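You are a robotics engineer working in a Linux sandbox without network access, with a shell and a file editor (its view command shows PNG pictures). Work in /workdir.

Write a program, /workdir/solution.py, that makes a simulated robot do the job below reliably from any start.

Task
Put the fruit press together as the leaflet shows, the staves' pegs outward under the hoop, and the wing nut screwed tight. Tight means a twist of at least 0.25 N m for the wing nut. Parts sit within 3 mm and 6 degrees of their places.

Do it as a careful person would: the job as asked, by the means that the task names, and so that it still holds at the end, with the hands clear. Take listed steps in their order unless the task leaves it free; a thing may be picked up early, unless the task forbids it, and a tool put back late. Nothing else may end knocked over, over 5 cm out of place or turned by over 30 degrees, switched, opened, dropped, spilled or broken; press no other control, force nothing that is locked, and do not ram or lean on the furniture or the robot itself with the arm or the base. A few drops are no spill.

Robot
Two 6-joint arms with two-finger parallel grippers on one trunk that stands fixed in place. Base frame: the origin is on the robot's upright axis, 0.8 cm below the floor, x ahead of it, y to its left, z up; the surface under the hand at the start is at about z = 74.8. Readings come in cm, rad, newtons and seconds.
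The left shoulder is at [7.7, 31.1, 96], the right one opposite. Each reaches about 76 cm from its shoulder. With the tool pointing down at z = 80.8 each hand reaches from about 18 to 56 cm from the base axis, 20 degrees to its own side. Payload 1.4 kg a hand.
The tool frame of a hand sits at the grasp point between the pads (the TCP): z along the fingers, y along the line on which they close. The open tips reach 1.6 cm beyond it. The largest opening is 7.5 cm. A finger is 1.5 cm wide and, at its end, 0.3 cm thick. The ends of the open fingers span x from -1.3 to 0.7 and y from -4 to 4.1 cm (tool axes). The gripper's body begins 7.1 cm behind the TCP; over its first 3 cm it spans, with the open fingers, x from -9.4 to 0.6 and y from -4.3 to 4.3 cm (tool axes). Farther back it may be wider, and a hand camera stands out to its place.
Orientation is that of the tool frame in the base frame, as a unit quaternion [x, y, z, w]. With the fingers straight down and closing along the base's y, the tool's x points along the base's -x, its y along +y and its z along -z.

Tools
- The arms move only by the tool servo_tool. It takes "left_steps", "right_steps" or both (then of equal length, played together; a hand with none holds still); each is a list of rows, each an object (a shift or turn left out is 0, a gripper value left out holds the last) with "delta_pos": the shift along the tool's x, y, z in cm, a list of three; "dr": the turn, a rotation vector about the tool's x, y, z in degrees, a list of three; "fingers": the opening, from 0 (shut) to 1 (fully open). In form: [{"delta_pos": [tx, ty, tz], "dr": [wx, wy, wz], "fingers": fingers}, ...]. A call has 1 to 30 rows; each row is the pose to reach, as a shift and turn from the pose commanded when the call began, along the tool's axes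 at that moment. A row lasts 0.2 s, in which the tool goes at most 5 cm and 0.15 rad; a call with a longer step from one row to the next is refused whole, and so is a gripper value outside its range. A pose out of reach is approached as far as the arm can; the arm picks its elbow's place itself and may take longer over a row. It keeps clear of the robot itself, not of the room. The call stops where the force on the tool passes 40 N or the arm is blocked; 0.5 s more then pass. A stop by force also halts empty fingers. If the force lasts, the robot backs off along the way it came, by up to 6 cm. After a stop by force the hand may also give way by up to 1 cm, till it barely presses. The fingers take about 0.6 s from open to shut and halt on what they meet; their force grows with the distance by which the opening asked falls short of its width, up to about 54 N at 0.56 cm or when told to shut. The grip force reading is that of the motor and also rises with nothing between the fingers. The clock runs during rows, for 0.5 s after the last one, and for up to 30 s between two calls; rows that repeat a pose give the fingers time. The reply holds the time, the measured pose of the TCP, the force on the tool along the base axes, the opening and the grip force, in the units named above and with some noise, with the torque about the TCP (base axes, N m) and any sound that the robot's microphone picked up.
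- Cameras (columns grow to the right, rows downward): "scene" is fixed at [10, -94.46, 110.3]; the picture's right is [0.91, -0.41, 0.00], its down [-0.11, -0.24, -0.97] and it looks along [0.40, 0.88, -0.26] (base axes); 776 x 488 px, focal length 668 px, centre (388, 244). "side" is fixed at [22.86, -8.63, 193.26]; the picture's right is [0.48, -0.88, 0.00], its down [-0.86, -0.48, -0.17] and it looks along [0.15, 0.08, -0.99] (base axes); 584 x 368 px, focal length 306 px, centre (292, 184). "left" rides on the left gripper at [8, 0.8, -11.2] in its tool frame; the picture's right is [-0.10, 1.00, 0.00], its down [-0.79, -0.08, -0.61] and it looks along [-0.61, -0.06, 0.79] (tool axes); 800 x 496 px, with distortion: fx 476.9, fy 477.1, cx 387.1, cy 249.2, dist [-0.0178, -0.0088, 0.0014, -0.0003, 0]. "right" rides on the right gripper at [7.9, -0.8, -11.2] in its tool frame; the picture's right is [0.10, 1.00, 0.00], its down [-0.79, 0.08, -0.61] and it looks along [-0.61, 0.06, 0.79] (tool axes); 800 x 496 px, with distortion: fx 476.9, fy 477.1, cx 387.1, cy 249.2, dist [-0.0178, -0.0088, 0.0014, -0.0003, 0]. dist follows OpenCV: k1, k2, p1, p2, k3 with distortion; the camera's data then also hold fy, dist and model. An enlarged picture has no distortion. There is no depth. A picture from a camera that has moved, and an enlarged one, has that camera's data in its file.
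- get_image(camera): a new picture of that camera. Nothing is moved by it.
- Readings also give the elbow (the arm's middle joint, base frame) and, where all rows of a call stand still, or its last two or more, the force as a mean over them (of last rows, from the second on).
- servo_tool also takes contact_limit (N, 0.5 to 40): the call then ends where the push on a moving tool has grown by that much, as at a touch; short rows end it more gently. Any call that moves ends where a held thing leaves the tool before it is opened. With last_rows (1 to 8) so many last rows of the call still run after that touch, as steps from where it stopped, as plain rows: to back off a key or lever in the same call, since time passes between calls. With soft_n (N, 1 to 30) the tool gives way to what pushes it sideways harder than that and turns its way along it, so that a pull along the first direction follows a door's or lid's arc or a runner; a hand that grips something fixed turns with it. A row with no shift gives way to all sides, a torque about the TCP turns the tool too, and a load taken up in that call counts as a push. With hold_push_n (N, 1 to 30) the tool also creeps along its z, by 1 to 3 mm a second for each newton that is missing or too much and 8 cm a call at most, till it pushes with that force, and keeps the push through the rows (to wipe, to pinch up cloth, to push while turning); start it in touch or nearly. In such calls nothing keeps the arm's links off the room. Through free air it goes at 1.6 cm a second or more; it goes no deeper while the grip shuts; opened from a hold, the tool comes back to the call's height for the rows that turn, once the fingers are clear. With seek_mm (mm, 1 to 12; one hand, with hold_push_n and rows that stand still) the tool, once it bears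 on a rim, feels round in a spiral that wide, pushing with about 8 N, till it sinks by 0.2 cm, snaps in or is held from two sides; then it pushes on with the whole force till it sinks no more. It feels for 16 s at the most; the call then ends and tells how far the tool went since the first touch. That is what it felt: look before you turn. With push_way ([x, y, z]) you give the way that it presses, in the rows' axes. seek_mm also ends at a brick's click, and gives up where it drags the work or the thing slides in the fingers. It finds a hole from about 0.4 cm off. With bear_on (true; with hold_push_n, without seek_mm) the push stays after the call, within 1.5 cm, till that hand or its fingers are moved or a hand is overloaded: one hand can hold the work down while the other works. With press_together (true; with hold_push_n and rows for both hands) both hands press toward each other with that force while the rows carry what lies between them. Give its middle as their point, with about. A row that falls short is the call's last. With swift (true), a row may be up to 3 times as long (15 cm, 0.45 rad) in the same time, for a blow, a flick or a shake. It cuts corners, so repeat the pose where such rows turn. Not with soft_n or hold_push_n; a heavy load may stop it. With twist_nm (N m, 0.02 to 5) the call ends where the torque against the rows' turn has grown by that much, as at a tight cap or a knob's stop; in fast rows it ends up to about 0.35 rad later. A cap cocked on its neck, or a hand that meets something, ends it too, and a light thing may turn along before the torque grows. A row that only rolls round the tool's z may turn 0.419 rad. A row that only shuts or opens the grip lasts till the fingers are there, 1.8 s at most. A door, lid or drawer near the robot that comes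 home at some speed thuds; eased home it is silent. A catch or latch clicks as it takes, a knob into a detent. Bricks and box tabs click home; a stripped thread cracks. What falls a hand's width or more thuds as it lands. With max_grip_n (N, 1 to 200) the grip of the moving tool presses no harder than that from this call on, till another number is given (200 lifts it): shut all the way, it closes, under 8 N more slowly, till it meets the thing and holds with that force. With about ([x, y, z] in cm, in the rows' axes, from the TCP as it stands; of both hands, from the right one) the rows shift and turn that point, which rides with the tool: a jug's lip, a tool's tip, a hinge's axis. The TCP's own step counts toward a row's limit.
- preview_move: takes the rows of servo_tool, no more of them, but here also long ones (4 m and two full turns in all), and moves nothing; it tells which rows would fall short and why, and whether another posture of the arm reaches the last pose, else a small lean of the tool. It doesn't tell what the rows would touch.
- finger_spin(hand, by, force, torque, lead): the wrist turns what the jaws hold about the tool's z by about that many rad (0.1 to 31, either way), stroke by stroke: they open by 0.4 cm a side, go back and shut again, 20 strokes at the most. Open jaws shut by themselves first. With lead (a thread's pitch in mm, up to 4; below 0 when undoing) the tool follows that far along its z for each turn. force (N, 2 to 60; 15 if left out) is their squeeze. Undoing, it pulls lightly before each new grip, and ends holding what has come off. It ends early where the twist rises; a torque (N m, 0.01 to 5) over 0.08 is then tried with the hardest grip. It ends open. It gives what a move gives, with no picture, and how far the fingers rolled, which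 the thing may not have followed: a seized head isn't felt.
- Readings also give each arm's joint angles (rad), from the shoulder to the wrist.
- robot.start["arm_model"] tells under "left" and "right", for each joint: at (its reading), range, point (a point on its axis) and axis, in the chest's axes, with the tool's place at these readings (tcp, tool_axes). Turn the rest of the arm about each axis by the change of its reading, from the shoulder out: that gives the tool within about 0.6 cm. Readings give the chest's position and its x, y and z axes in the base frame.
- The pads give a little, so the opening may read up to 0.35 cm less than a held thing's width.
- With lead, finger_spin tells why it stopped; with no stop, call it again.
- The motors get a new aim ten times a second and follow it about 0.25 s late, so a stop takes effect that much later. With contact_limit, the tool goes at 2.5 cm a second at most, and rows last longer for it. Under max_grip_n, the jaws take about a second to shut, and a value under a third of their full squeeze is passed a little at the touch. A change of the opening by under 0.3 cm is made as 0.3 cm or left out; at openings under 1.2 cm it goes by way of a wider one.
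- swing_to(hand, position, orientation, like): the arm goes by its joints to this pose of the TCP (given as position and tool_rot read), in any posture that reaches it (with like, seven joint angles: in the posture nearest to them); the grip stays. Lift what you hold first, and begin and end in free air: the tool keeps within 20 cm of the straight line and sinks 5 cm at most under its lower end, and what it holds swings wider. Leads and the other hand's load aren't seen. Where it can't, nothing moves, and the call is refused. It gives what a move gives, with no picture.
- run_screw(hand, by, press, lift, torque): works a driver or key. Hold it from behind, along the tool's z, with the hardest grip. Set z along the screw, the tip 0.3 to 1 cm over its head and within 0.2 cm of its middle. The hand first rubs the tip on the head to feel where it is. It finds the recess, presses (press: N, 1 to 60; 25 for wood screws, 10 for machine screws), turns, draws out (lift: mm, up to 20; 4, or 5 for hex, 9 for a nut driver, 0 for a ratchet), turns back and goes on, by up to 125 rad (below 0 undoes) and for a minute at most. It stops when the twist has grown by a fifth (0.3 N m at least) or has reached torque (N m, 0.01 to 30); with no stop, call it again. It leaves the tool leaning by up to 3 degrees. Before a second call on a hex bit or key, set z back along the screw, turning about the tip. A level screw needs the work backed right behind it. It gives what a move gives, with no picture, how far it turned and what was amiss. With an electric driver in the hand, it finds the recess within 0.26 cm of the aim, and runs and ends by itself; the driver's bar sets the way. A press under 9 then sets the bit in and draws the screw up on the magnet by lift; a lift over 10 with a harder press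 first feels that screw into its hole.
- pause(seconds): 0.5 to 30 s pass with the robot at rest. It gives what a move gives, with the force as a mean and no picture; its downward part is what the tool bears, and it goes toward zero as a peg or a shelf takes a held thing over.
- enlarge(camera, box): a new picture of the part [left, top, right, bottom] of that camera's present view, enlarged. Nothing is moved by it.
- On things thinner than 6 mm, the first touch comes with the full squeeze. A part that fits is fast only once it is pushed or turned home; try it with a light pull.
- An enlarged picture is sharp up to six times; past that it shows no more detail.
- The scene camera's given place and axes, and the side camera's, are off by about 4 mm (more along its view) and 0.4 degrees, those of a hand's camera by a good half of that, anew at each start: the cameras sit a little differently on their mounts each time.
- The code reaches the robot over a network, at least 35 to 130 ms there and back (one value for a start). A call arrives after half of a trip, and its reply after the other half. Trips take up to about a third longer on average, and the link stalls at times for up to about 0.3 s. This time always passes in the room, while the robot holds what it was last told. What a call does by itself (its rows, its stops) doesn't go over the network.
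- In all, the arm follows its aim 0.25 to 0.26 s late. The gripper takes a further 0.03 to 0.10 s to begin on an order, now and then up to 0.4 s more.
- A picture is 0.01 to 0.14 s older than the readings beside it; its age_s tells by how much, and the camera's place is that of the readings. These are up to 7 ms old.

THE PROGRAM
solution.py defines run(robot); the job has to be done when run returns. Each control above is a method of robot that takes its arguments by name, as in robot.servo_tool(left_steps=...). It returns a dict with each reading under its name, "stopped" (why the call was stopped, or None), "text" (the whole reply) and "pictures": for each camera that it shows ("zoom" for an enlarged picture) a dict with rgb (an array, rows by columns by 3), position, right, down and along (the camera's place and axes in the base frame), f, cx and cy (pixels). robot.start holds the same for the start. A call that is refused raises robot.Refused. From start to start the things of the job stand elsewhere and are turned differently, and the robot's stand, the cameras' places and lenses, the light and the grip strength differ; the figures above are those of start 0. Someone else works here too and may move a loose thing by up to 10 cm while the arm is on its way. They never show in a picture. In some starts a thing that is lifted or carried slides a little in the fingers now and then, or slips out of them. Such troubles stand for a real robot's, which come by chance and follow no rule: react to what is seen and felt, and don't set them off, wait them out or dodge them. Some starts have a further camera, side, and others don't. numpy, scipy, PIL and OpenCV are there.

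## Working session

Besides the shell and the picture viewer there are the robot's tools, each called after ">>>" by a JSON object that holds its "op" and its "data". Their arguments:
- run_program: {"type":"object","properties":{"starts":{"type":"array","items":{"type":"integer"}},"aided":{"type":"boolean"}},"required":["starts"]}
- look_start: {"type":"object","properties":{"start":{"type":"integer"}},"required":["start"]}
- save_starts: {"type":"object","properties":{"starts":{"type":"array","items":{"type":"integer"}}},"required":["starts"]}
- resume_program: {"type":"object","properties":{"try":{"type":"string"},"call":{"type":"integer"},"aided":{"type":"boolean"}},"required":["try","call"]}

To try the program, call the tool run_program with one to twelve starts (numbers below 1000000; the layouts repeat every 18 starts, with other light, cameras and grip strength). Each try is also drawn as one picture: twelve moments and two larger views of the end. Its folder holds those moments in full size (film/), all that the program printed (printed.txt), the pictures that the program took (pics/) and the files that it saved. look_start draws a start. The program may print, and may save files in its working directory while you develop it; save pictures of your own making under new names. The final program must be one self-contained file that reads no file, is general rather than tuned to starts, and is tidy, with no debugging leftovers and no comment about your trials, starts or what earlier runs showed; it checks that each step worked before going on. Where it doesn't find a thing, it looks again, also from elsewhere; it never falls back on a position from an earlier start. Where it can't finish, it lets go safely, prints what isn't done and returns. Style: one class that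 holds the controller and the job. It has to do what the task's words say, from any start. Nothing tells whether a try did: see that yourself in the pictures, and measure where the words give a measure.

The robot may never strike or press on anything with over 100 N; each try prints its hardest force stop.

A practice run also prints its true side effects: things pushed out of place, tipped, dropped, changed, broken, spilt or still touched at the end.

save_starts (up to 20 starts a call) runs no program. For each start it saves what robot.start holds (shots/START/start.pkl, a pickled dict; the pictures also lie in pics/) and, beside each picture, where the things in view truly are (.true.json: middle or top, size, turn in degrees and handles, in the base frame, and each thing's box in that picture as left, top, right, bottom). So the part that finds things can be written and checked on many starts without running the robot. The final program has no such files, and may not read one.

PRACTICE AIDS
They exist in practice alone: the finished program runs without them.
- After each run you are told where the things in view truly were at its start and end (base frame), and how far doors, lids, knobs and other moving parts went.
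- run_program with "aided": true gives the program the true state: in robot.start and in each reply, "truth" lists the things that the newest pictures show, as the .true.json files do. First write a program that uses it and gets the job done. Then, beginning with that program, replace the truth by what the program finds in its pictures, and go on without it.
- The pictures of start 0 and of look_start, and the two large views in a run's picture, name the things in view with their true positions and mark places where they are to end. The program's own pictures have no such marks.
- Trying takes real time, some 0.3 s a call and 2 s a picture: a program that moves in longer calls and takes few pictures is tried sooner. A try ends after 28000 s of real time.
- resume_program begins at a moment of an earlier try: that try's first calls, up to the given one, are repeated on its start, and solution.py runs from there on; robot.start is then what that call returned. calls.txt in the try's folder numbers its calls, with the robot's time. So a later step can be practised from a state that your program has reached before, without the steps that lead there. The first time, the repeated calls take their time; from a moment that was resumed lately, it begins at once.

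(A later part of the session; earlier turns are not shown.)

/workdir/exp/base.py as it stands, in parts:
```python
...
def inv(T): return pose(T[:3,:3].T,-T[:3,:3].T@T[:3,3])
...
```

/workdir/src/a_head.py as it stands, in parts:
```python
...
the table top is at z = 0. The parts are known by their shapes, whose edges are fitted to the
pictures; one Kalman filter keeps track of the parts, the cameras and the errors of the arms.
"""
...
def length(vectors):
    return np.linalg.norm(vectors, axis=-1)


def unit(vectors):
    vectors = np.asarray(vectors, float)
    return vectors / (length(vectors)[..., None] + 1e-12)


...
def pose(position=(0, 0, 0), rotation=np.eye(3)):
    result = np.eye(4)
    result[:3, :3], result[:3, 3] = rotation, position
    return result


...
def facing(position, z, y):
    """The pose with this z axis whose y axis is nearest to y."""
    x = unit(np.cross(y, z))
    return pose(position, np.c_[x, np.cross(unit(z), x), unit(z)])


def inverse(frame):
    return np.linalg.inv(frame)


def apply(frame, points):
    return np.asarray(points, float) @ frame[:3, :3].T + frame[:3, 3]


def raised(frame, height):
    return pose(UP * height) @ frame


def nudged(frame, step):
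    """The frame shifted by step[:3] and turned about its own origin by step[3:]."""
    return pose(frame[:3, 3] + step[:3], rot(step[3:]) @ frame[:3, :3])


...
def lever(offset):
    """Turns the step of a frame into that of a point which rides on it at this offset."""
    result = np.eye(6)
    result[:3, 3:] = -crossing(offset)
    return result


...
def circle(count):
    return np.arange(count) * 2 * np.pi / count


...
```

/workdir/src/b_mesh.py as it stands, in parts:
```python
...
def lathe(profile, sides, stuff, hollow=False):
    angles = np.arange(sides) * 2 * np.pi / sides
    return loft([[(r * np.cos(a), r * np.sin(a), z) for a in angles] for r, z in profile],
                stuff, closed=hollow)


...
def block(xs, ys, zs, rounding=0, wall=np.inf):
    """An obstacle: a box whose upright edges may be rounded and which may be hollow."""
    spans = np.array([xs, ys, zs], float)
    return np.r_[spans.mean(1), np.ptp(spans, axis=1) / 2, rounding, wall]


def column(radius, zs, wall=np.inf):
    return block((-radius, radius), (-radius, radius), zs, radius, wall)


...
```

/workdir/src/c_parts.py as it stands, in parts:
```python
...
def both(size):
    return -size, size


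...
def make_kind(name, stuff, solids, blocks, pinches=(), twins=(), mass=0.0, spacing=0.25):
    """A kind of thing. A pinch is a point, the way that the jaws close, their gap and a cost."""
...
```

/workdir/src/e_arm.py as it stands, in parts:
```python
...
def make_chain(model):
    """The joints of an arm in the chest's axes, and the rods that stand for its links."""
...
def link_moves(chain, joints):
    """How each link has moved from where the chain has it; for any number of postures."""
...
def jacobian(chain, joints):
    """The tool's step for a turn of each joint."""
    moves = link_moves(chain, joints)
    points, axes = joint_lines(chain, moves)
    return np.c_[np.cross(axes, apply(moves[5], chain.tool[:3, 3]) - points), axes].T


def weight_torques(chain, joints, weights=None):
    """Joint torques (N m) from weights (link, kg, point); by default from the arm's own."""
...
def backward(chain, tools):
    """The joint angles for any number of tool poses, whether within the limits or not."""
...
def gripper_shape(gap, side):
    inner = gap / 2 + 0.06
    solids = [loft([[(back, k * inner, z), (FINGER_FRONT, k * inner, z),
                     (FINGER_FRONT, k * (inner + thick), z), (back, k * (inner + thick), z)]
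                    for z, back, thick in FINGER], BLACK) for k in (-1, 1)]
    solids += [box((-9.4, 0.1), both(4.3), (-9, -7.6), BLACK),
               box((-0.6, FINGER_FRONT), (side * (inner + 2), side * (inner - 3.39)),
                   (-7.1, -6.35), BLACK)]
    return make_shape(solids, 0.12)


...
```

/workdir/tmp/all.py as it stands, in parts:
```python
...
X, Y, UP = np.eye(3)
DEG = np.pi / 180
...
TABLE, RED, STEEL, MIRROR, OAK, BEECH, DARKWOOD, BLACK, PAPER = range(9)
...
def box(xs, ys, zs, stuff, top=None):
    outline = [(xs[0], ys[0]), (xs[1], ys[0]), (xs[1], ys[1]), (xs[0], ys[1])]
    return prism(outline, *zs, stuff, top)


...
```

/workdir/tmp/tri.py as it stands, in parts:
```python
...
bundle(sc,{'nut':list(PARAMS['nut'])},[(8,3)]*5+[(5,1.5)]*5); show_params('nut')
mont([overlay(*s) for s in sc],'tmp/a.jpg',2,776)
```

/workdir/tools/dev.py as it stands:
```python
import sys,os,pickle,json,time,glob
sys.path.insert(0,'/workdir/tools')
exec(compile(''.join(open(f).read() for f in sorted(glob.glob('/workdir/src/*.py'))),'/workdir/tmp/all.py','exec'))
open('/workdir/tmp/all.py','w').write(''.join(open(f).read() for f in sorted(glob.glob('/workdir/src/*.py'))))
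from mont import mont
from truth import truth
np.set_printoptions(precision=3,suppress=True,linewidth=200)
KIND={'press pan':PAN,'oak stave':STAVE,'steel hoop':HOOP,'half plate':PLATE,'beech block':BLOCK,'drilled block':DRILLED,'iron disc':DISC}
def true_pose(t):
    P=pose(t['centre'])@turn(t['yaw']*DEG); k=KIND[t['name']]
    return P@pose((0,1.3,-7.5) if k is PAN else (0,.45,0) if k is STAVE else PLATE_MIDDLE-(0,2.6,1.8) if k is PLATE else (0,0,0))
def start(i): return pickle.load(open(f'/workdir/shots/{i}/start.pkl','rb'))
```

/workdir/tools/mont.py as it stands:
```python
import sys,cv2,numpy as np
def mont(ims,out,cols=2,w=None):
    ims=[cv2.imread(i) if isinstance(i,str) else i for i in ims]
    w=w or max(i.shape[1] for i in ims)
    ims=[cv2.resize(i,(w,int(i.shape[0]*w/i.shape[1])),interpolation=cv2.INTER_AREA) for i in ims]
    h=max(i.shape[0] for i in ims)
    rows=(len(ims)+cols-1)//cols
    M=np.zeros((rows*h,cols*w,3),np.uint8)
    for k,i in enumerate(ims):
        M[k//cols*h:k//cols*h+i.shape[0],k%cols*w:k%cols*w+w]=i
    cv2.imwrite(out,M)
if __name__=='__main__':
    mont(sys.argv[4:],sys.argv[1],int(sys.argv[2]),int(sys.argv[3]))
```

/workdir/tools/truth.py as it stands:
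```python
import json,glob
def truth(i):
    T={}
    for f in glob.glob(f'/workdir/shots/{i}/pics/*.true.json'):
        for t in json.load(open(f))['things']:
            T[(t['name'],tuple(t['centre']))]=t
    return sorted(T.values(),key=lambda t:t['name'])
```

```bash
cd /workdir && cat > src/d_vision.py <<'E'
# ---------------------------------------------------------------- pictures

# Per material: brightness, redness and blueness against the table's (logarithms), and their spread.
LOOKS = np.array([
    [[-0.1, 0.00, 0.00], [0.55, 0.12, 0.12]],
    [[-0.6, 1.25, 0.10], [0.55, 0.35, 0.22]],
    [[0.2, 0.42, 0.05], [0.50, 0.16, 0.14]],
    [[-0.4, 0.50, 0.10], [0.90, 0.45, 0.22]],
    [[-0.1, 0.66, -0.40], [0.60, 0.16, 0.22]],
    [[0.2, 0.48, -0.20], [0.60, 0.14, 0.18]],
    [[-0.6, 0.68, 0.00], [0.50, 0.18, 0.16]],
    [[-0.8, 0.33, 0.15], [0.55, 0.14, 0.14]],
    [[0.5, 0.36, 0.12], [0.60, 0.16, 0.16]]], np.float32)
TONE_AXES = np.array([[1 / 3, 1, 0], [1 / 3, -1, -1], [1 / 3, 0, 1]], np.float32)
GUESSES = np.vstack([np.zeros(6), np.random.default_rng(0).normal(size=(700, 6))])


def tones(colours):
    return np.log(colours.astype(np.float32) + 8) @ TONE_AXES


def likeness(tone, stuff):
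    """How well tones, taken against the table's, suit a material, from 0 to 1."""
    return np.exp(-0.5 * (((tone - LOOKS[stuff, 0]) / LOOKS[stuff, 1]) ** 2).sum(-1))


def table_tone(image):
    """The tone of the green table top in a picture, or None where too little of it shows."""
    tone = tones(image[::4, ::4]).reshape(-1, 3)
    green = -tone[:, 1] - 0.7 * tone[:, 2]
    chosen = (green > max(0.17, 0.6 * np.percentile(green, 97))) & (tone[:, 1] < 0)
    return np.median(tone[chosen], axis=0) if chosen.mean() > 0.04 else None


def camera_pose(picture):
    axes = np.array([picture[key] for key in ("right", "down", "along")], float).T
    return pose(picture["position"], Rotation.from_matrix(axes).as_matrix())


def make_view(picture):
    """A picture, a little smoothed and without distortion."""
    image = np.ascontiguousarray(picture["rgb"])
    f, centre = picture["f"], np.array([picture["cx"], picture["cy"]]) - 0.5
    if picture.get("dist") is not None:
        lens = np.array([[f, 0, centre[0]], [0, picture.get("fy", f), centre[1]], [0, 0, 1]])
        ideal = np.array([[f, 0, centre[0]], [0, f, centre[1]], [0, 0, 1]])
        maps = cv2.initUndistortRectifyMap(lens, np.array(picture["dist"], float), None, ideal,
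                                           image.shape[1::-1], cv2.CV_32FC1)
        image = cv2.remap(image, *maps, cv2.INTER_CUBIC, borderMode=cv2.BORDER_REPLICATE)
    return SimpleNamespace(image=cv2.GaussianBlur(image, (0, 0), 0.7), f=f, centre=centre,
                           size=np.array(image.shape[1::-1]))


def altered(thing, **changes):
    return SimpleNamespace(**{**vars(thing), **changes})


def project(view, points):
    """Pixels and depths of points."""
    local = (points - view.pose[:3, 3]) @ view.pose[:3, :3]
    return view.centre + view.f * local[..., :2] / np.maximum(local[..., 2:], 0.1), local[..., 2]


def inside(view, pixels, margin=0):
    return ((pixels >= margin) & (pixels <= view.size - 1 - margin)).all(-1)


def pick_pixels(image, pixels):
    columns = np.clip(np.rint(pixels[..., 0]), 0, image.shape[1] - 1).astype(int)
    rows = np.clip(np.rint(pixels[..., 1]), 0, image.shape[0] - 1).astype(int)
    return image[rows, columns]


def on_level(view, pixels, height):
    """Where the rays through pixels meet a level plane."""
    flat = (np.asarray(pixels, float) - view.centre) / view.f
    rays = np.concatenate([flat, np.ones_like(flat[..., :1])], -1) @ view.pose[:3, :3].T
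    return view.pose[:3, 3] + rays * (height - view.pose[2, 3]) / np.minimum(rays[..., 2:], -1e-3)


def cropped(view, thing):
    """The part of a view around a thing, or None where that lies outside."""
    pixels, depths = project(view, apply(thing.pose, thing.kind.outline))
    if depths.min() < 3 or inside(view, pixels).mean() < 0.3:
        return None
    low = np.maximum(pixels.min(0) - 30, 0).astype(int)
    high = np.minimum(pixels.max(0) + 30, view.size).astype(int)
    return altered(view, image=view.image[low[1]:high[1], low[0]:high[0]],
                   centre=view.centre - low, size=high - low)


def render(view, things):
    """Draws things: per pixel the nearness (1 / depth) and the face, per face what it is."""
    nearness = np.full(view.size[::-1], 1e-3, np.float32)
    face_at = np.zeros(view.size[::-1], np.int32)
    columns, rows = ((np.arange(n) - c).astype(np.float32) for n, c in zip(view.size, view.centre))
    owners, stuffs, normals, first = [[0]], [[TABLE]], [[UP]], 1
    for thing in things:
        shape = thing.kind.shape
        pixels, depths = project(view, apply(thing.pose, shape.corners))
        if depths.max() < 1 or (pixels.max(0) < 0).any() or (pixels.min(0) > view.size).any():
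            continue
        frame = inverse(view.pose) @ thing.pose
        outward = shape.normals @ frame[:3, :3].T
        offsets = (outward * apply(frame, shape.anchors)).sum(1)
        for k in np.flatnonzero(offsets < -1e-3):
            outline, depth = pixels[shape.faces[k]], depths[shape.faces[k]].tolist()
            left, top = np.maximum(outline.min(0), 0).astype(int)
            right, bottom = np.minimum(outline.max(0) + 2, view.size).astype(int)
            if left >= right or top >= bottom or min(depth) < 2:
                continue
            mask = np.zeros((bottom - top, right - left), np.uint8)
            cv2.fillPoly(mask, [np.rint((outline - (left, top)) * 16).astype(np.int32)], 1, shift=4)
            a, b, c = (outward[k] / offsets[k] / (view.f, view.f, 1)).tolist()
            plane = np.clip(a * columns[left:right] + c + b * rows[top:bottom, None],
                            1 / max(depth), 1 / min(depth))
            window = np.s_[top:bottom, left:right]
            front = mask.view(bool) & (plane > nearness[window])
            np.copyto(nearness[window], plane, where=front)
            face_at[window][front] = first + k
        owners.append([id(thing)] * len(shape.faces))
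        stuffs.append(shape.stuffs)
        normals.append(shape.normals @ thing.pose[:3, :3].T)
        first += len(shape.faces)
    return SimpleNamespace(nearness=nearness, face_at=face_at, owners=np.concatenate(owners),
                           stuffs=np.concatenate(stuffs), normals=np.concatenate(normals))


def visible_edges(view, drawing, thing):
    """The edge points of a thing that should show, with the materials on either side."""
    shape = thing.kind.shape
    eye = apply(inverse(thing.pose), view.pose[:3, 3])
    front = np.einsum("nij,nj->ni", shape.sides, eye - shape.points) > 0
    sharp = (shape.sides[:, 0] * shape.sides[:, 1]).sum(1) < 0.6
    chosen = np.flatnonzero((front[:, 0] != front[:, 1]) | (sharp & front.all(1)))
    points = shape.points[chosen]
    pixels, depths = project(view, apply(thing.pose, points))
    run = project(view, apply(thing.pose, points + 0.01 * shape.ways[chosen]))[0] - pixels
    across = unit(run[:, ::-1] * (1, -1))
    keep = inside(view, pixels, 4) & (depths > 2) & (length(run) * depths / view.f > 0.002)
    beside = pixels[:, None] + np.array([-1.6, 1.6, -4, 4])[:, None] * across[:, None]
    faces = pick_pixels(drawing.face_at, beside)
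    gaps = 1 / pick_pixels(drawing.nearness, beside) - depths[:, None]
    own = drawing.owners[faces] == id(thing)
    keep &= (gaps[:, :2].max(1) > -0.05 - 2 * depths / view.f) & own[:, :2].any(1)
    keep &= ~(~own & (gaps < -0.6)).any(1)
    stuffs, normals = drawing.stuffs[faces[:, :2]], drawing.normals[faces[:, :2]]
    keep &= (stuffs[:, 0] != stuffs[:, 1]) | ((normals[:, 0] * normals[:, 1]).sum(1) < 0.85)
    return SimpleNamespace(points=points[keep], across=across[keep], stuffs=stuffs[keep],
                           index=chosen[keep],  # DEV
                           own=own[keep, :2], share=keep.mean())


def find_steps(view, edges, pixels, reach):
    """Across each edge point, within reach pixels: where the colour steps, and how aptly."""
    offsets = np.arange(-reach - 3, reach + 4)
    line = pixels[:, None] + offsets[:, None] * edges.across[:, None]
    along = (edges.across[:, ::-1] * (1, -1))[:, None]
    values = sum(cv2.remap(view.image, (line + k * along).astype(np.float32), None, cv2.INTER_LINEAR,
                           borderMode=cv2.BORDER_REPLICATE) / np.float32(3) for k in (-1.5, 0, 1.5))
    tone, slope = tones(values) - view.table, length(values[:, 2:] - values[:, :-2])
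    before, here, after = slope[:, 1:-3], slope[:, 2:-2], slope[:, 3:-1]
    contrast = here / (length(values[:, 3:-3]) + 40)
    suits = [np.where(edges.own[:, [side]], 0.08, 0.25) + likeness(window, edges.stuffs[:, [side]])
             for side, window in enumerate((tone[:, 1:-5], tone[:, 5:-1]))]
    worth = contrast ** 2 / (contrast ** 2 + 0.08 ** 2) * np.minimum(suits[0] * suits[1] * 2, 1)
    shift = 0.5 * (after - before) / np.maximum(2 * here - before - after, 1e-3)
    return offsets[3:-3] + np.clip(shift, -0.5, 0.5), worth * ((here >= before) & (here > after))


def fit_edges(view, frame, edges, doubt):
    """Fits the edges of a thing at frame, whose place against the camera has covariance doubt.

    Gives the step that the thing should take, what the picture alone says of it (an information
    matrix and vector), and the share of the edges that were found.
    """
    points = apply(frame, edges.points)
    pixels, depths = project(view, points)
    inward = -((pixels - view.centre) * edges.across).sum(1)
    push = (np.c_[view.f * edges.across, inward] / depths[:, None]) @ view.pose[:3, :3].T
    slopes = np.c_[push, np.cross(points - frame[:3, 3], push)]
    grain = max(1.0, 0.035 * view.f / depths.mean())
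    unsure = np.percentile(np.sqrt(((slopes @ doubt) * slopes).sum(1)), 90)
    reach = int(min(2.5 * unsure + 3 * grain + 1, 60))
    places, worth = find_steps(view, edges, pixels, reach)
    root, trust, step = np.linalg.cholesky(doubt), inverse(doubt), np.zeros(6)
    some, scale = np.arange(0, len(points), len(points) // 200 + 1), 1.2
    while scale * unsure > 1.5 * grain:
        blur = max(grain, scale * unsure / 4)
        field = ndimage.gaussian_filter1d(worth[some], blur, axis=1, mode="constant") * 2.5 * blur
        field = np.pad(field / (field + 0.5), ((0, 0), (1, 1)))
        tries = step + scale * GUESSES @ root.T
        cells = np.clip(tries @ slopes[some].T + reach + 1.5, 0, 2 * reach + 2).astype(int)
        merit = field[np.arange(len(some)), cells].mean(1) - 0.003 * ((tries @ trust) * tries).sum(1)
        step, scale = tries[merit.argmax()], scale * 0.6
    for blur in np.array([2, 1.5, 1.2, 1, 1]) * grain:
        belief = worth * np.exp(-0.5 * ((places - (slopes @ step)[:, None]) / blur) ** 2)
        found = 1.25 * belief.max(1) / (belief.max(1) + 0.25)
        weighted = slopes.T * found / blur ** 2 / max(3, found.sum() / 80)
        information = weighted @ slopes
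        pull = weighted @ places[np.arange(len(points)), belief.argmax(1)]
        step = np.linalg.solve(information + trust, pull)
    plain = np.where(edges.stuffs[:, 0] == edges.stuffs[:, 1], 0.25, 1)
    return SimpleNamespace(step=step, information=information, pull=pull,
                           found=found, miss=places[np.arange(len(points)), belief.argmax(1)], slopes=slopes,  # DEV
                           support=np.average(found, weights=plain), weight=edges.share * plain.mean())


def evidence(view, drawing, stuff, points):
    """How much a view speaks for a material at points, beyond what is drawn; and which it shows."""
    pixels, depths = project(view, points)
    shown = inside(view, pixels) & (depths > 3) & (pick_pixels(drawing.nearness, pixels) * depths < 1)
    pixels, votes = pixels[shown], np.zeros(len(points))
    tone = tones(pick_pixels(view.image, pixels)) - view.table
    suits, table = likeness(tone, stuff), likeness(tone, TABLE)
    known = likeness(tone, drawing.stuffs[pick_pixels(drawing.face_at, pixels)])
    votes[shown] = (suits - known - table) / (suits + known + table + 0.05)
    return votes, shown


E
cat > src/f_state.py <<'E'
class Press:
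    """The controller and the job."""

    # ------------------------------------------------------------ what is known

    def __init__(self, robot):
        self.robot, self.reply = robot, robot.start
        self.chance = np.random.default_rng(0)
        self.nodes, self.things, self.cameras = [], [], {}
        self.doubt = np.zeros((0, 0))
        self.chest = pose(robot.start["chest position"], np.array(robot.start["chest axes"]).T)
        self.arms = [self.make_arm("left", -1), self.make_arm("right", 1)]
        for name, picture in robot.start["pictures"].items():
            if name not in self.cameras:
                self.cameras[name] = self.add(raised(camera_pose(picture), -TABLE_HEIGHT), None,
                                              [0.6] * 3 + [0.008] * 3)
        heights = [node.slot.start + 2 for node in self.nodes
                   if node.parent is None and node.local.ndim == 2]
        self.doubt[np.ix_(heights, heights)] += 0.8 ** 2
        sizes = (-10, 17), both(45), (-17.5, -10.5)
        self.trunk = SimpleNamespace(pose=self.arms[0].base.local, kind=make_kind(
            "trunk", BLACK, [box(*sizes, BLACK)], [block(*sizes)], spacing=5))
        self.table_tones = dict.fromkeys(self.cameras, np.array([4.4, -0.25, -0.25], np.float32))
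        self.read(robot.start)

    def make_arm(self, name, side):
        """An arm, with the ways in which it may truly stand otherwise than it reads."""
        start = self.robot.start
        chain = make_chain(start["arm_model"][name])
        arm = SimpleNamespace(
            name=name, side=side, chain=chain, joints=chain.at, command=chain.at, in_step=True,
            gap=-1.0, load=None, links=[], lead=np.zeros(6), friction=np.outer((-1, 1), FRICTION),
            base=self.add(raised(self.chest, -TABLE_HEIGHT), None, [0.8, 0.5, 0.5, 0.008, 0.015, 0.008]),
            offsets=self.add(np.zeros(6), None, [0.012] * 3 + [0.045] * 3),
            flex=self.add(np.array([0, 0.04, 0.1, 0.4, 0.5, 0]) * DEG, None,
                          np.array([0.001, 0.04, 0.08, 0.3, 0.4, 0.1]) * DEG),
            play=self.add(np.zeros(6), None, PLAY))
        for link, begin, end, radius in chain.rods:
            span = -0.8 * radius, length(end - begin) + 0.8 * radius
            kind = make_kind("link", BLACK, [lathe([(radius, z) for z in span], 8, BLACK)],
                             [column(radius, span)], spacing=3)
            arm.links.append(SimpleNamespace(kind=kind, link=link,
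                                             local=facing(begin, end - begin, (0.3, 0.5, 0.8))))
        mount = inverse(self.reading(start, name)) @ camera_pose(start["pictures"][name])
        arm.camera = self.cameras[name] = self.add(mount, arm, [0.2] * 3 + [0.004] * 3)
        return arm

    def add(self, local, parent, spread, **more):
        """Adds six unknowns to the filter: a pose against a parent, or a plain vector."""
        first = len(self.doubt)
        node = SimpleNamespace(local=local, parent=parent, slot=slice(first, first + 6), **more)
        self.nodes.append(node)
        self.doubt = np.pad(self.doubt, (0, 6))
        self.loosen(node, spread)
        return node

    def loosen(self, node, spread, about=None):
        """Allows that a node has moved by about so much; it turns about a point of its parent."""
        shifts = np.diag(spread) if about is None else lever(node.local[:3, 3] - about) * spread
        self.doubt[node.slot, node.slot] += shifts @ shifts.T

    def attach(self, thing, parent, frame, spread):
        """Starts afresh on a thing: it is at frame and moves with parent."""
        self.doubt[thing.slot], self.doubt[:, thing.slot] = 0, 0
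        thing.parent, thing.local = parent, frame if parent is None else inverse(parent.pose) @ frame
        self.loosen(thing, spread)
        self.locate(thing)

    def locate(self, node):
        """Works out a node's pose, and how that depends on the unknowns."""
        frame, node.slopes = np.eye(4), np.zeros((6, len(self.doubt)))
        if node.parent is not None:
            frame = node.parent.pose
            node.slopes = lever(frame[:3, :3] @ node.local[:3, 3]) @ node.parent.slopes
        node.slopes[:, node.slot] = np.kron(np.eye(2), frame[:3, :3])
        node.pose = frame @ node.local

    def bend(self, arm, joints):
        """By how much the joints truly stand beyond their readings."""
        return arm.offsets.local + arm.play.local + arm.flex.local * weight_torques(arm.chain, joints)

    def refresh(self):
        for arm in self.arms:
            self.locate(arm.base)
            base, joints = arm.base.pose, arm.joints + self.bend(arm, arm.joints)
            moves = base @ link_moves(arm.chain, joints)
            arm.pose = moves[5] @ arm.chain.tool
            for link in arm.links:
                link.pose = moves[link.link] @ link.local
            by_joint = np.kron(np.eye(2), base[:3, :3]) @ jacobian(arm.chain, joints)
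            arm.slopes = lever(arm.pose[:3, 3] - base[:3, 3]) @ arm.base.slopes
            arm.slopes[:, arm.offsets.slot] = arm.slopes[:, arm.play.slot] = by_joint
            arm.slopes[:, arm.flex.slot] = by_joint * weight_torques(arm.chain, arm.joints)
        for node in [*self.cameras.values(), *self.things]:
            self.locate(node)

    @staticmethod
    def reading(reply, name):
        return pose(reply[name + "_position"],
                    Rotation.from_quat(reply[name + "_tool_rot"]).as_matrix())

    def read(self, reply):
        """Takes over the readings of a reply."""
        self.reply = reply
        for arm in self.arms:
            joints = backward(arm.chain, inverse(self.chest) @ self.reading(reply, arm.name))
            kept, arm.joints = np.exp(-np.abs(joints - arm.joints).max() / 0.6), joints
            arm.play.local = arm.play.local * kept
            self.doubt[arm.play.slot] *= kept
            self.doubt[:, arm.play.slot] *= kept
            self.loosen(arm.play, PLAY * np.sqrt(1 - kept ** 2))
            if abs(reply[arm.name + "_width"] - arm.gap) > 0.015:
                arm.gap = reply[arm.name + "_width"]
                arm.kind = SimpleNamespace(shape=gripper_shape(arm.gap, arm.side))
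        self.refresh()

    def scenery(self, *left_out):
        """All that may stand in the way, the robot included, as far as its place is known."""
        things = [thing for thing in self.things if not thing.lost] + [self.trunk]
        things += [link for arm in self.arms if not among(arm, left_out) for link in arm.links]
        return [thing for thing in things if not among(thing, left_out)]

    # ------------------------------------------------------------ seeing

    def view_of(self, name, picture):
        view = make_view(picture)
        tone = table_tone(view.image)
        if tone is not None:
            self.table_tones[name] = tone
        return altered(view, camera=self.cameras[name], pose=self.cameras[name].pose,
                       table=self.table_tones[name], reply=self.reply)

    def picture(self, name):
        return self.view_of(name, self.robot.get_image(camera=name)["pictures"][name])

    def close_up(self, name, point, height):
        """An enlarged view, some cm high, about a point; None where the camera can't see that."""
        whole = self.robot.start["pictures"][name]
        size = np.array(whole["rgb"].shape[1::-1])
        lens = SimpleNamespace(pose=self.cameras[name].pose, f=whole["f"], size=size,
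                               centre=np.array([whole["cx"], whole["cy"]]))
        pixel, depth = project(lens, point)
        if depth < 5 or not inside(lens, pixel):
            return None
        half = size * np.clip(height * lens.f / depth / size[1], 1 / 6, 0.9) / 2
        middle = np.clip(pixel, half, size - half)
        window = np.rint(np.r_[middle - half, middle + half]).astype(int).tolist()
        return self.view_of(name, self.robot.enlarge(camera=name, box=window)["pictures"]["zoom"])

    def draw(self, view, *left_out):
        view.pose = view.camera.pose
        return render(view, self.scenery(view.camera.parent, *left_out) + self.arms)

    def match(self, view, thing, edges):
        """Fits a thing's edges in a view, as far off as the filter allows."""
        view.pose = view.camera.pose
        slopes = thing.slopes - lever(thing.pose[:3, 3] - view.pose[:3, 3]) @ view.camera.slopes
        doubt = slopes @ self.doubt @ slopes.T + np.diag([1e-4] * 3 + [1e-7] * 3)
        return altered(fit_edges(view, thing.pose, edges, doubt), doubt=doubt,
                       ties=self.doubt @ slopes.T)

    def learn(self, fit, share=1.0):
        """The filter's update for a fit. A share under 1 keeps some of the doubt for a refit."""
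        gain = fit.ties @ inverse(np.eye(6) + fit.information @ fit.doubt)
        change, settled = gain @ fit.pull, gain @ fit.information @ fit.ties.T
        self.doubt -= share * (settled + settled.T) / 2
        for node in self.nodes:
            step = change[node.slot]
            node.local = nudged(node.local, step) if node.local.ndim == 2 else node.local + step
        self.refresh()

    def observe(self, view, last=None):
        """Learns from all that shows in a view. Each thing gets its fit, or None if it is hidden."""
        for rough in (True, True, False):
            drawing, fits = self.draw(view), []
            shown = [(thing, visible_edges(view, drawing, thing)) for thing in self.things]
            shown.sort(key=lambda pair: (pair[0] is last, -len(pair[1].points)))
            before = self.doubt.copy()
            for thing, edges in shown:
                thing.fit = self.match(view, thing, edges) if len(edges.points) > 20 else None
                if thing.fit and thing.fit.support > FOUND:
                    self.learn(thing.fit)
                    fits.append(length(thing.fit.step[:3]) + 4 * length(thing.fit.step[3:]))
            if not rough or max(fits, default=0) < 0.5:
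                break
            self.doubt += 0.15 * (before - self.doubt)
        view.pose = view.camera.pose
        self.debug(view)  # DEV

E
python3 - <<'E'
s=open('/workdir/src/e_arm.py').read()
s+='''# ---------------------------------------------------------------- the job

TABLE_HEIGHT = 74.3
FRICTION = np.array([0.009, 0.023, 0.015, 0.020, 0.009, 0.014])
STIFFNESS = np.array([80, 80, 80, 10, 10, 10])
PLAY = np.array([1, 1.5, 2, 3, 3, 3]) * 1e-3
FOUND = 0.5


def among(thing, things):
    return any(thing is other for other in things)


'''
open('/workdir/src/e_arm.py','w').write(s)
E
cat >> tools/dev.py <<'E'
def overlay(P,view,scale=1,things=None):
    im=cv2.cvtColor(view.image,cv2.COLOR_RGB2BGR)
    im=cv2.resize(im,None,fx=scale,fy=scale,interpolation=cv2.INTER_CUBIC)
    B=things or P.scenery(view.camera.parent)+P.arms; d=render(view,B)
    for b in B:
        e=visible_edges(view,d,b); f=getattr(b,'fit',None); px=project(view,apply(b.pose,e.points))[0]
        c=(255,255,0) if f and f.support>FOUND else (255,0,255) if f else (0,200,255)
        for p in px: cv2.circle(im,tuple(np.rint(((p+.5)*scale-.5)*16).astype(int)),10,c,-1,cv2.LINE_AA,4)
        if f and len(px): cv2.putText(im,'%d/%d'%(f.support*100,f.weight*100),tuple((px.mean(0)*scale).astype(int)),0,.45,(255,255,255),1,cv2.LINE_AA)
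    return im
E
cat > tmp/t.py <<'E'
from dev import *
Press.debug=lambda s,v:None
ims=[]; S={k:[] for k in range(9)}; sup={}
def collect(P,v):
    d=P.draw(v); tone=tones(v.image)-v.table; own=d.owners[d.face_at]; stf=d.stuffs[d.face_at]
    for t in P.things:
        if t.fit: sup.setdefault(t.kind.name,[]).append(t.fit.support)
        if t.fit and t.fit.support>.4:
            for s in set(t.kind.shape.stuffs):
                m=cv2.erode(((own==id(t))&(stf==s)).astype(np.uint8),np.ones((3,3)))>0
                if m.any(): S.setdefault((t.kind.name,int(s)),[]).append(tone[m][np.random.randint(m.sum(),size=50)])
            m=(cv2.dilate((own==id(t)).astype(np.uint8),np.ones((11,11)))>0)&(cv2.erode((own==0).astype(np.uint8),np.ones((5,5)))>0)
            if m.any(): S[0].append(tone[m][np.random.randint(m.sum(),size=20)])
    for a in P.arms:
        m=cv2.erode((own==id(a)).astype(np.uint8),np.ones((13,13)))>0
        if m.any(): S[7].append(tone[m][np.random.randint(m.sum(),size=50)])
t0=time.time()
for i in list(range(21))+[36,37,54,100,1000,1001,5002,12345,99999,500000,777777]:
    st=start(i); P=Press(SimpleNamespace(start=st)); T=truth(i); z=[t for t in T if t['name']=='press pan'][0]['centre'][2]-7.5
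    for t in T: P.things.append(P.add(raised(true_pose(t),-z),None,[.05,.05,.03,1e-3,1e-3,.01],kind=KIND[t['name']],lost=False))
    P.refresh()
    for n in('side','scene','left','right'):
        if n not in st['pictures']: print(i,'no',n); continue
        v=P.view_of(n,st['pictures'][n]); P.observe(v); collect(P,v)
        if i in(4,9): ims.append(overlay(P,v))
print(time.time()-t0)
for k,s in S.items():
    if s: s=np.vstack(s); print(k,len(s),np.percentile(s,[5,16,50,84,95],axis=0).T.round(2).tolist().__repr__().replace('000000','')[:0],*[np.percentile(s[:,j],[5,16,50,84,95]).round(2) for j in range(3)],np.corrcoef(s.T)[[0,0,1],[1,2,2]].round(2))
for k,s in sup.items(): print(k,np.percentile(s,[5,16,50,84]).round(2))
pickle.dump(S,open('tmp/tones.pkl','wb'))
mont(ims,'tmp/a.jpg',2,776)
E
./py tmp/t.py
```

```text
21.809120416641235
0 29360  [-0.9  -0.48 -0.17  0.14  0.33] [-0.03 -0.02  0.01  0.1   0.36] [-0.13 -0.06 -0.02  0.03  0.09] [-0.02  0.34 -0.21]
7 8300  [-1.34 -0.98 -0.47 -0.08  0.28] [0.13 0.19 0.24 0.28 0.31] [-0.    0.07  0.14  0.19  0.23] [-0.18  0.02 -0.21]
('beech block', 5) 9350  [-0.41 -0.04  0.37  0.66  0.76] [0.27 0.3  0.33 0.38 0.42] [-0.28 -0.18 -0.1  -0.05 -0.02] [-0.6   0.77 -0.81]
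('drilled block', 5) 4600  [-0.45 -0.06  0.47  0.71  0.81] [0.27 0.29 0.32 0.36 0.41] [-0.26 -0.16 -0.08 -0.03 -0.  ] [-0.66  0.66 -0.85]
('half plate', 6) 8850  [-1.24 -0.83 -0.28  0.01  0.14] [0.43 0.5  0.58 0.67 0.74] [-0.09 -0.06 -0.01  0.04  0.08] [-0.5   0.36 -0.36]
('disc', 7) 4450  [-1.47 -1.03 -0.54 -0.34 -0.01] [0.11 0.19 0.24 0.28 0.3 ] [0.05 0.11 0.16 0.2  0.22] [0.25 0.3  0.41]
('stave', 4) 34750  [-0.67 -0.42 -0.07  0.24  0.4 ] [0.38 0.42 0.48 0.55 0.61] [-0.42 -0.36 -0.27 -0.19 -0.13] [-0.68  0.65 -0.83]
('pan', 1) 5700  [-1.31 -1.03 -0.65 -0.32 -0.09] [0.8  1.01 1.22 1.39 1.55] [-0.04 -0.    0.05  0.1   0.14] [-0.62  0.23 -0.2 ]
('pan', 2) 5350  [-0.27 -0.03  0.31  0.7   0.91] [0.17 0.19 0.24 0.3  0.38] [0.04 0.07 0.12 0.17 0.21] [-0.52  0.66 -0.44]
('hoop', 2) 5050  [-0.09 -0.    0.2   0.48  0.64] [0.17 0.2  0.23 0.25 0.27] [0.02 0.04 0.07 0.11 0.15] [0.07 0.77 0.04]
('hoop', 3) 5800  [-1.08 -0.85 -0.47  0.08  0.33] [-0.02  0.03  0.13  0.19  0.23] [-0.1  -0.07  0.    0.09  0.15] [0.53 0.74 0.47]
('stave', 7) 15750  [-1.55 -1.31 -0.87 -0.47 -0.21] [0.2  0.25 0.44 0.62 0.73] [-0.45 -0.32 -0.09  0.14  0.18] [-0.39  0.22 -0.74]
('pan', 3) 4150  [-1.42 -1.17 -0.82 -0.38  0.01] [0.31 0.5  0.93 1.21 1.36] [-0.04  0.01  0.07  0.15  0.21] [-0.61  0.49 -0.41]
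beech block [0.51 0.66 0.81 0.9 ]
drilled block [0.37 0.61 0.76 0.86]
half plate [0.43 0.63 0.82 0.92]
disc [0.61 0.75 0.9  0.94]
stave [0.39 0.49 0.63 0.76]
pan [0.53 0.64 0.74 0.78]
hoop [0.64 0.7  0.83 0.89]/workdir/tmp/all.py:498: RuntimeWarning: Mean of empty slice.
  own=own[keep, :2], share=keep.mean())
numpy/_core/_methods.py:144: RuntimeWarning: invalid value encountered in scalar divide
  ret = ret.dtype.type(ret / rcount)
```

View /workdir/tmp/a.jpg

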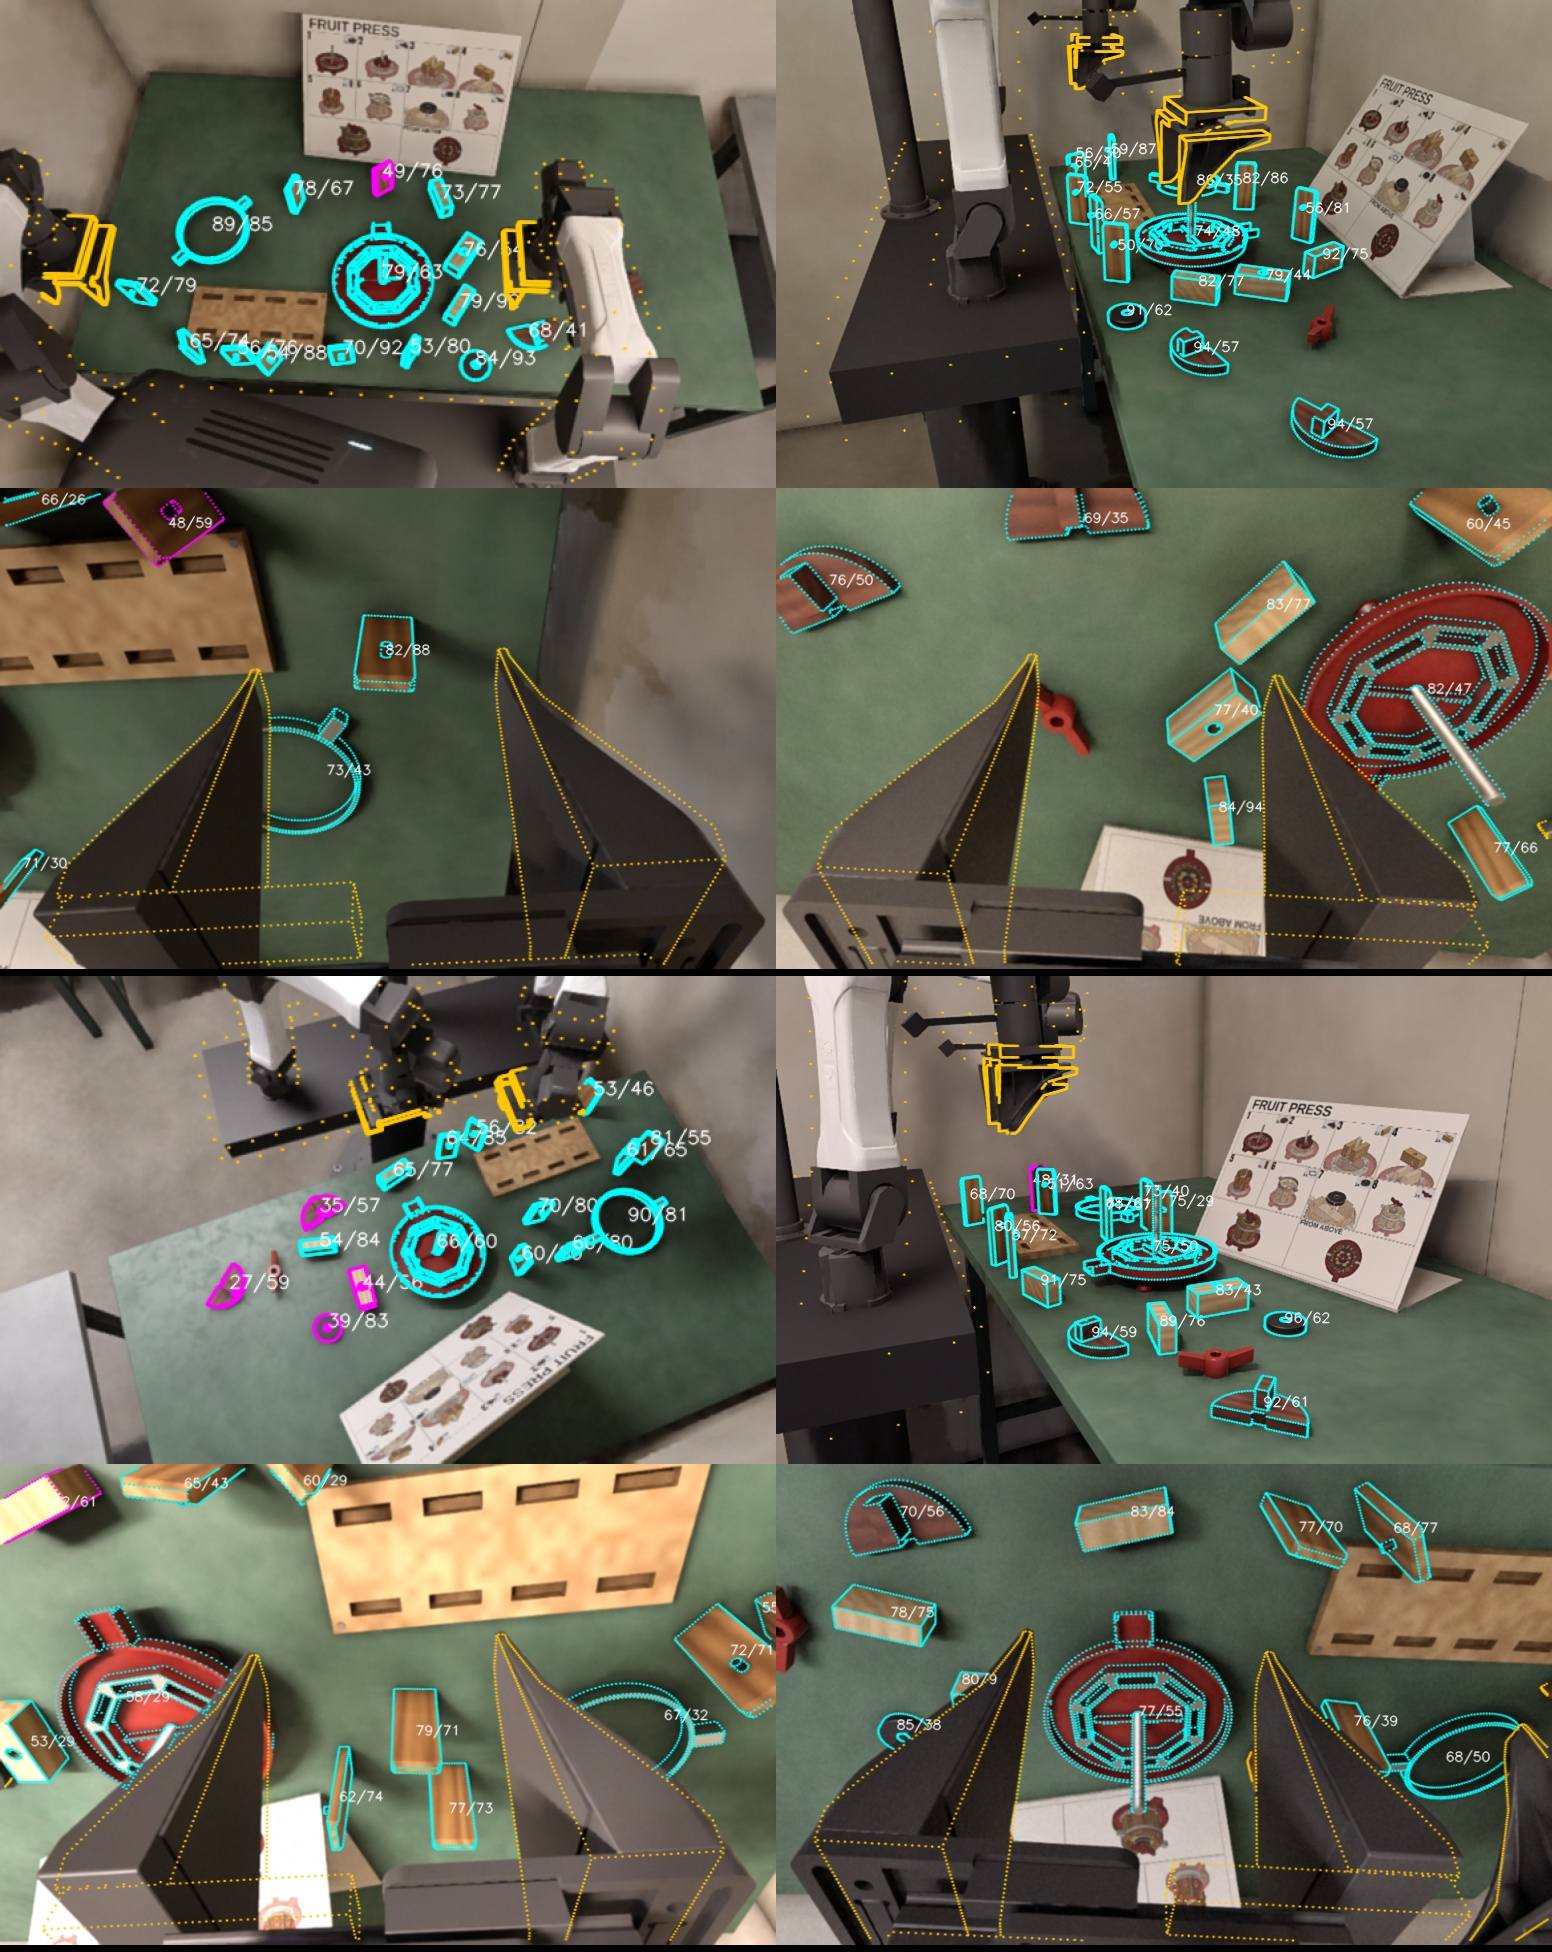

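```bash
cd /workdir && sed -i 's/(side \* (inner + 2), side \* (inner - 3.39))/(-side * (inner + 2), side * (3.39 - inner))/' src/e_arm.py && sed -i 's/share=keep.mean())/share=keep.sum() \/ max(len(keep), 1))/' src/d_vision.py && sed -i 's/tone=tones(v.image)-v.table;/tone=np.dstack([v.image,np.broadcast_to(np.exp(v.table@np.linalg.inv(TONE_AXES))-8,v.image.shape)]);/; /^for k,s in S.items/,+1d' tmp/t.py && cp tmp/t.py exp/collect_tones.py && ./py tmp/t.py >/dev/null && cat > tmp/t2.py <<'E'
from dev import *
S=pickle.load(open('tmp/tones.pkl','rb'))
C={'table':S[0],'red':S[('pan',1)],'steel':S[('pan',2)]+S[('hoop',2)],'oak':S[('stave',4)],'beech':S[('beech block',5)]+S[('drilled block',5)],'dark':S[('half plate',6)],'black':S[7]+S[('disc',7)],'hoop':S[('hoop',3)],'peg':S[('stave',7)],'ring':S[('pan',3)]}
C={k:np.vstack(v) for k,v in C.items()}
def tn(c,a,k,b): 
    f=lambda v:(np.log(v+a)-k*np.log(b-v))@TONE_AXES
    return f(c[:,:3])-f(c[:,3:])
def fit(x):
    w=np.ones(len(x))
    for _ in range(6):
        m=np.average(x,0,w); S=np.cov(x.T,aweights=w); d=(((x-m)@np.linalg.inv(S))*(x-m)).sum(1); w=(d<12)*1.
    return m,S
for a,k,b in((8,0,300),(8,.3,280),(8,.5,300),(8,1,350),(8,1,300),(20,0,300),(20,.3,280),(20,.5,300),(20,1,350),(35,.5,300),(35,0,300),(35,.2,275),(60,0,300)):
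    T={n:tn(c,a,k,b) for n,c in list(C.items())[:7]}; M=[fit(x) for x in T.values()]; out=[]
    for diag in(1,0):
        acc=[]
        for i,x in enumerate(T.values()):
            L=[]
            for m,Sg in M:
                if diag: Sg=np.diag(np.diag(Sg))
                L.append((((x-m)@np.linalg.inv(Sg))*(x-m)).sum(1)+np.log(np.linalg.det(Sg)))
            acc.append((np.argmin(L,0)==i).mean())
        out+=[np.round(acc,2),np.mean(acc).round(3)]
    print(a,k,b,*out)
for n,c in C.items():
    m,Sg=fit(tn(c,20,.5,300)); s=np.sqrt(np.diag(Sg)); print(n,m,s,(Sg/np.outer(s,s))[[0,0,1],[1,2,2]].round(2))
f=lambda v:(np.log(v+20)-.5*np.log(300-v))@TONE_AXES
print(np.percentile(f(C['table'][:,3:]),[0,5,50,95,100],axis=0),np.percentile(f(C['black'][:,:3]),[5,50,95],axis=0))
E
./py tmp/t2.py
```

```text
8 0 300 [0.85 0.95 0.92 0.89 0.82 0.95 0.9 ] 0.897 [0.85 0.96 0.9  0.92 0.91 0.96 0.94] 0.922
8 0.3 280 [0.85 0.96 0.93 0.88 0.87 0.96 0.91] 0.909 [0.85 0.96 0.91 0.91 0.93 0.96 0.93] 0.922
8 0.5 300 [0.85 0.95 0.93 0.86 0.88 0.97 0.92] 0.91 [0.85 0.96 0.91 0.9  0.93 0.96 0.93] 0.922
8 1 350 [0.85 0.95 0.93 0.85 0.9  0.97 0.92] 0.91 [0.85 0.96 0.91 0.89 0.93 0.96 0.94] 0.921
8 1 300 [0.85 0.95 0.92 0.82 0.89 0.97 0.93] 0.903 [0.85 0.96 0.91 0.87 0.91 0.96 0.93] 0.915
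20 0 300 [0.85 0.95 0.93 0.89 0.84 0.96 0.91] 0.906 [0.85 0.96 0.91 0.92 0.93 0.96 0.94] 0.925
20 0.3 280 [0.85 0.95 0.93 0.86 0.89 0.97 0.92] 0.911 [0.85 0.96 0.91 0.89 0.94 0.96 0.94] 0.922
20 0.5 300 [0.85 0.95 0.93 0.84 0.91 0.97 0.92] 0.91 [0.85 0.96 0.91 0.89 0.94 0.96 0.94] 0.921
20 1 350 [0.85 0.95 0.93 0.83 0.91 0.97 0.93] 0.908 [0.85 0.95 0.92 0.88 0.93 0.96 0.94] 0.919
35 0.5 300 [0.84 0.94 0.92 0.82 0.91 0.96 0.93] 0.905 [0.85 0.95 0.92 0.88 0.92 0.96 0.94] 0.917
35 0 300 [0.84 0.95 0.94 0.89 0.86 0.96 0.91] 0.91 [0.85 0.96 0.91 0.92 0.93 0.96 0.94] 0.925
35 0.2 275 [0.84 0.95 0.93 0.86 0.91 0.97 0.92] 0.911 [0.85 0.96 0.91 0.89 0.94 0.96 0.94] 0.921
60 0 300 [0.84 0.94 0.94 0.88 0.89 0.96 0.92] 0.911 [0.85 0.95 0.92 0.91 0.93 0.96 0.94] 0.922
table [-0.185  0.017 -0.002] [0.262 0.03  0.023] [-0.39  0.24  0.11]
red [-0.602  1.178  0.103] [0.297 0.149 0.036] [-0.22 -0.18 -0.05]
steel [0.348 0.27  0.093] [0.342 0.042 0.042] [-0.2   0.53 -0.17]
oak [-0.048  0.549 -0.248] [0.321 0.048 0.056] [-0.35  0.17 -0.68]
beech [ 0.453  0.435 -0.162] [0.429 0.043 0.04 ] [ 0.21  0.2  -0.61]
dark [-0.323  0.62   0.032] [0.363 0.064 0.038] [-0.18 -0.17 -0.35]
black [-0.537  0.246  0.174] [0.364 0.032 0.041] [-0.03 -0.01 -0.19]
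hoop [-0.407  0.135  0.041] [0.412 0.07  0.051] [0.52 0.56 0.5 ]
peg [-0.794  0.41  -0.001] [0.338 0.141 0.149] [-0.24  0.02 -0.77]
ring [-0.746  0.836  0.125] [0.316 0.256 0.052] [-0.39  0.12 -0.22]
[[ 1.451 -0.288 -0.33 ]
 [ 1.628 -0.225 -0.283]
 [ 1.918 -0.152 -0.235]
 [ 2.218 -0.104 -0.163]
 [ 2.304 -0.087 -0.142]] [[ 0.696 -0.019 -0.167]
 [ 1.391  0.087 -0.056]
 [ 1.954  0.159  0.03 ]]
```

```bash
cd /workdir && python3 - <<'E'
s=open('tmp/t2.py').read()
i=s.index('for a,k,b in'); j=s.index('for n,c in C.items():\n    m,Sg')
s=s[:i]+s[j:].replace('20,.5,300','14,.3,280').replace('v+20)-.5*np.log(300','v+14)-.3*np.log(280')
open('exp/fit_tones.py','w').write(s)
E
./py exp/fit_tones.py
```

```text
table [-0.183  0.013 -0.008] [0.262 0.029 0.026] [-0.24  0.51  0.05]
red [-0.633  1.218  0.083] [0.316 0.156 0.039] [-0.45  0.04 -0.08]
steel [0.342 0.262 0.096] [0.331 0.04  0.044] [-0.25  0.62 -0.25]
oak [-0.055  0.537 -0.263] [0.32  0.051 0.065] [-0.57  0.47 -0.76]
beech [ 0.438  0.411 -0.147] [0.396 0.036 0.045] [-0.05  0.55 -0.6 ]
dark [-0.325  0.622  0.018] [0.368 0.065 0.039] [-0.49  0.08 -0.39]
black [-0.54   0.249  0.167] [0.374 0.033 0.043] [-0.15  0.1  -0.25]
hoop [-0.417  0.13   0.029] [0.426 0.073 0.06 ] [0.54 0.68 0.53]
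peg [-0.831  0.431 -0.037] [0.37  0.151 0.17 ] [-0.32  0.09 -0.78]
ring [-0.772  0.874  0.108] [0.353 0.281 0.06 ] [-0.5   0.28 -0.31]
[[ 2.489 -0.287 -0.327]
 [ 2.672 -0.215 -0.28 ]
 [ 2.962 -0.15  -0.231]
 [ 3.254 -0.103 -0.162]
 [ 3.336 -0.089 -0.139]] [[ 1.653 -0.019 -0.184]
 [ 2.426  0.092 -0.06 ]
 [ 2.999  0.17   0.033]]
```

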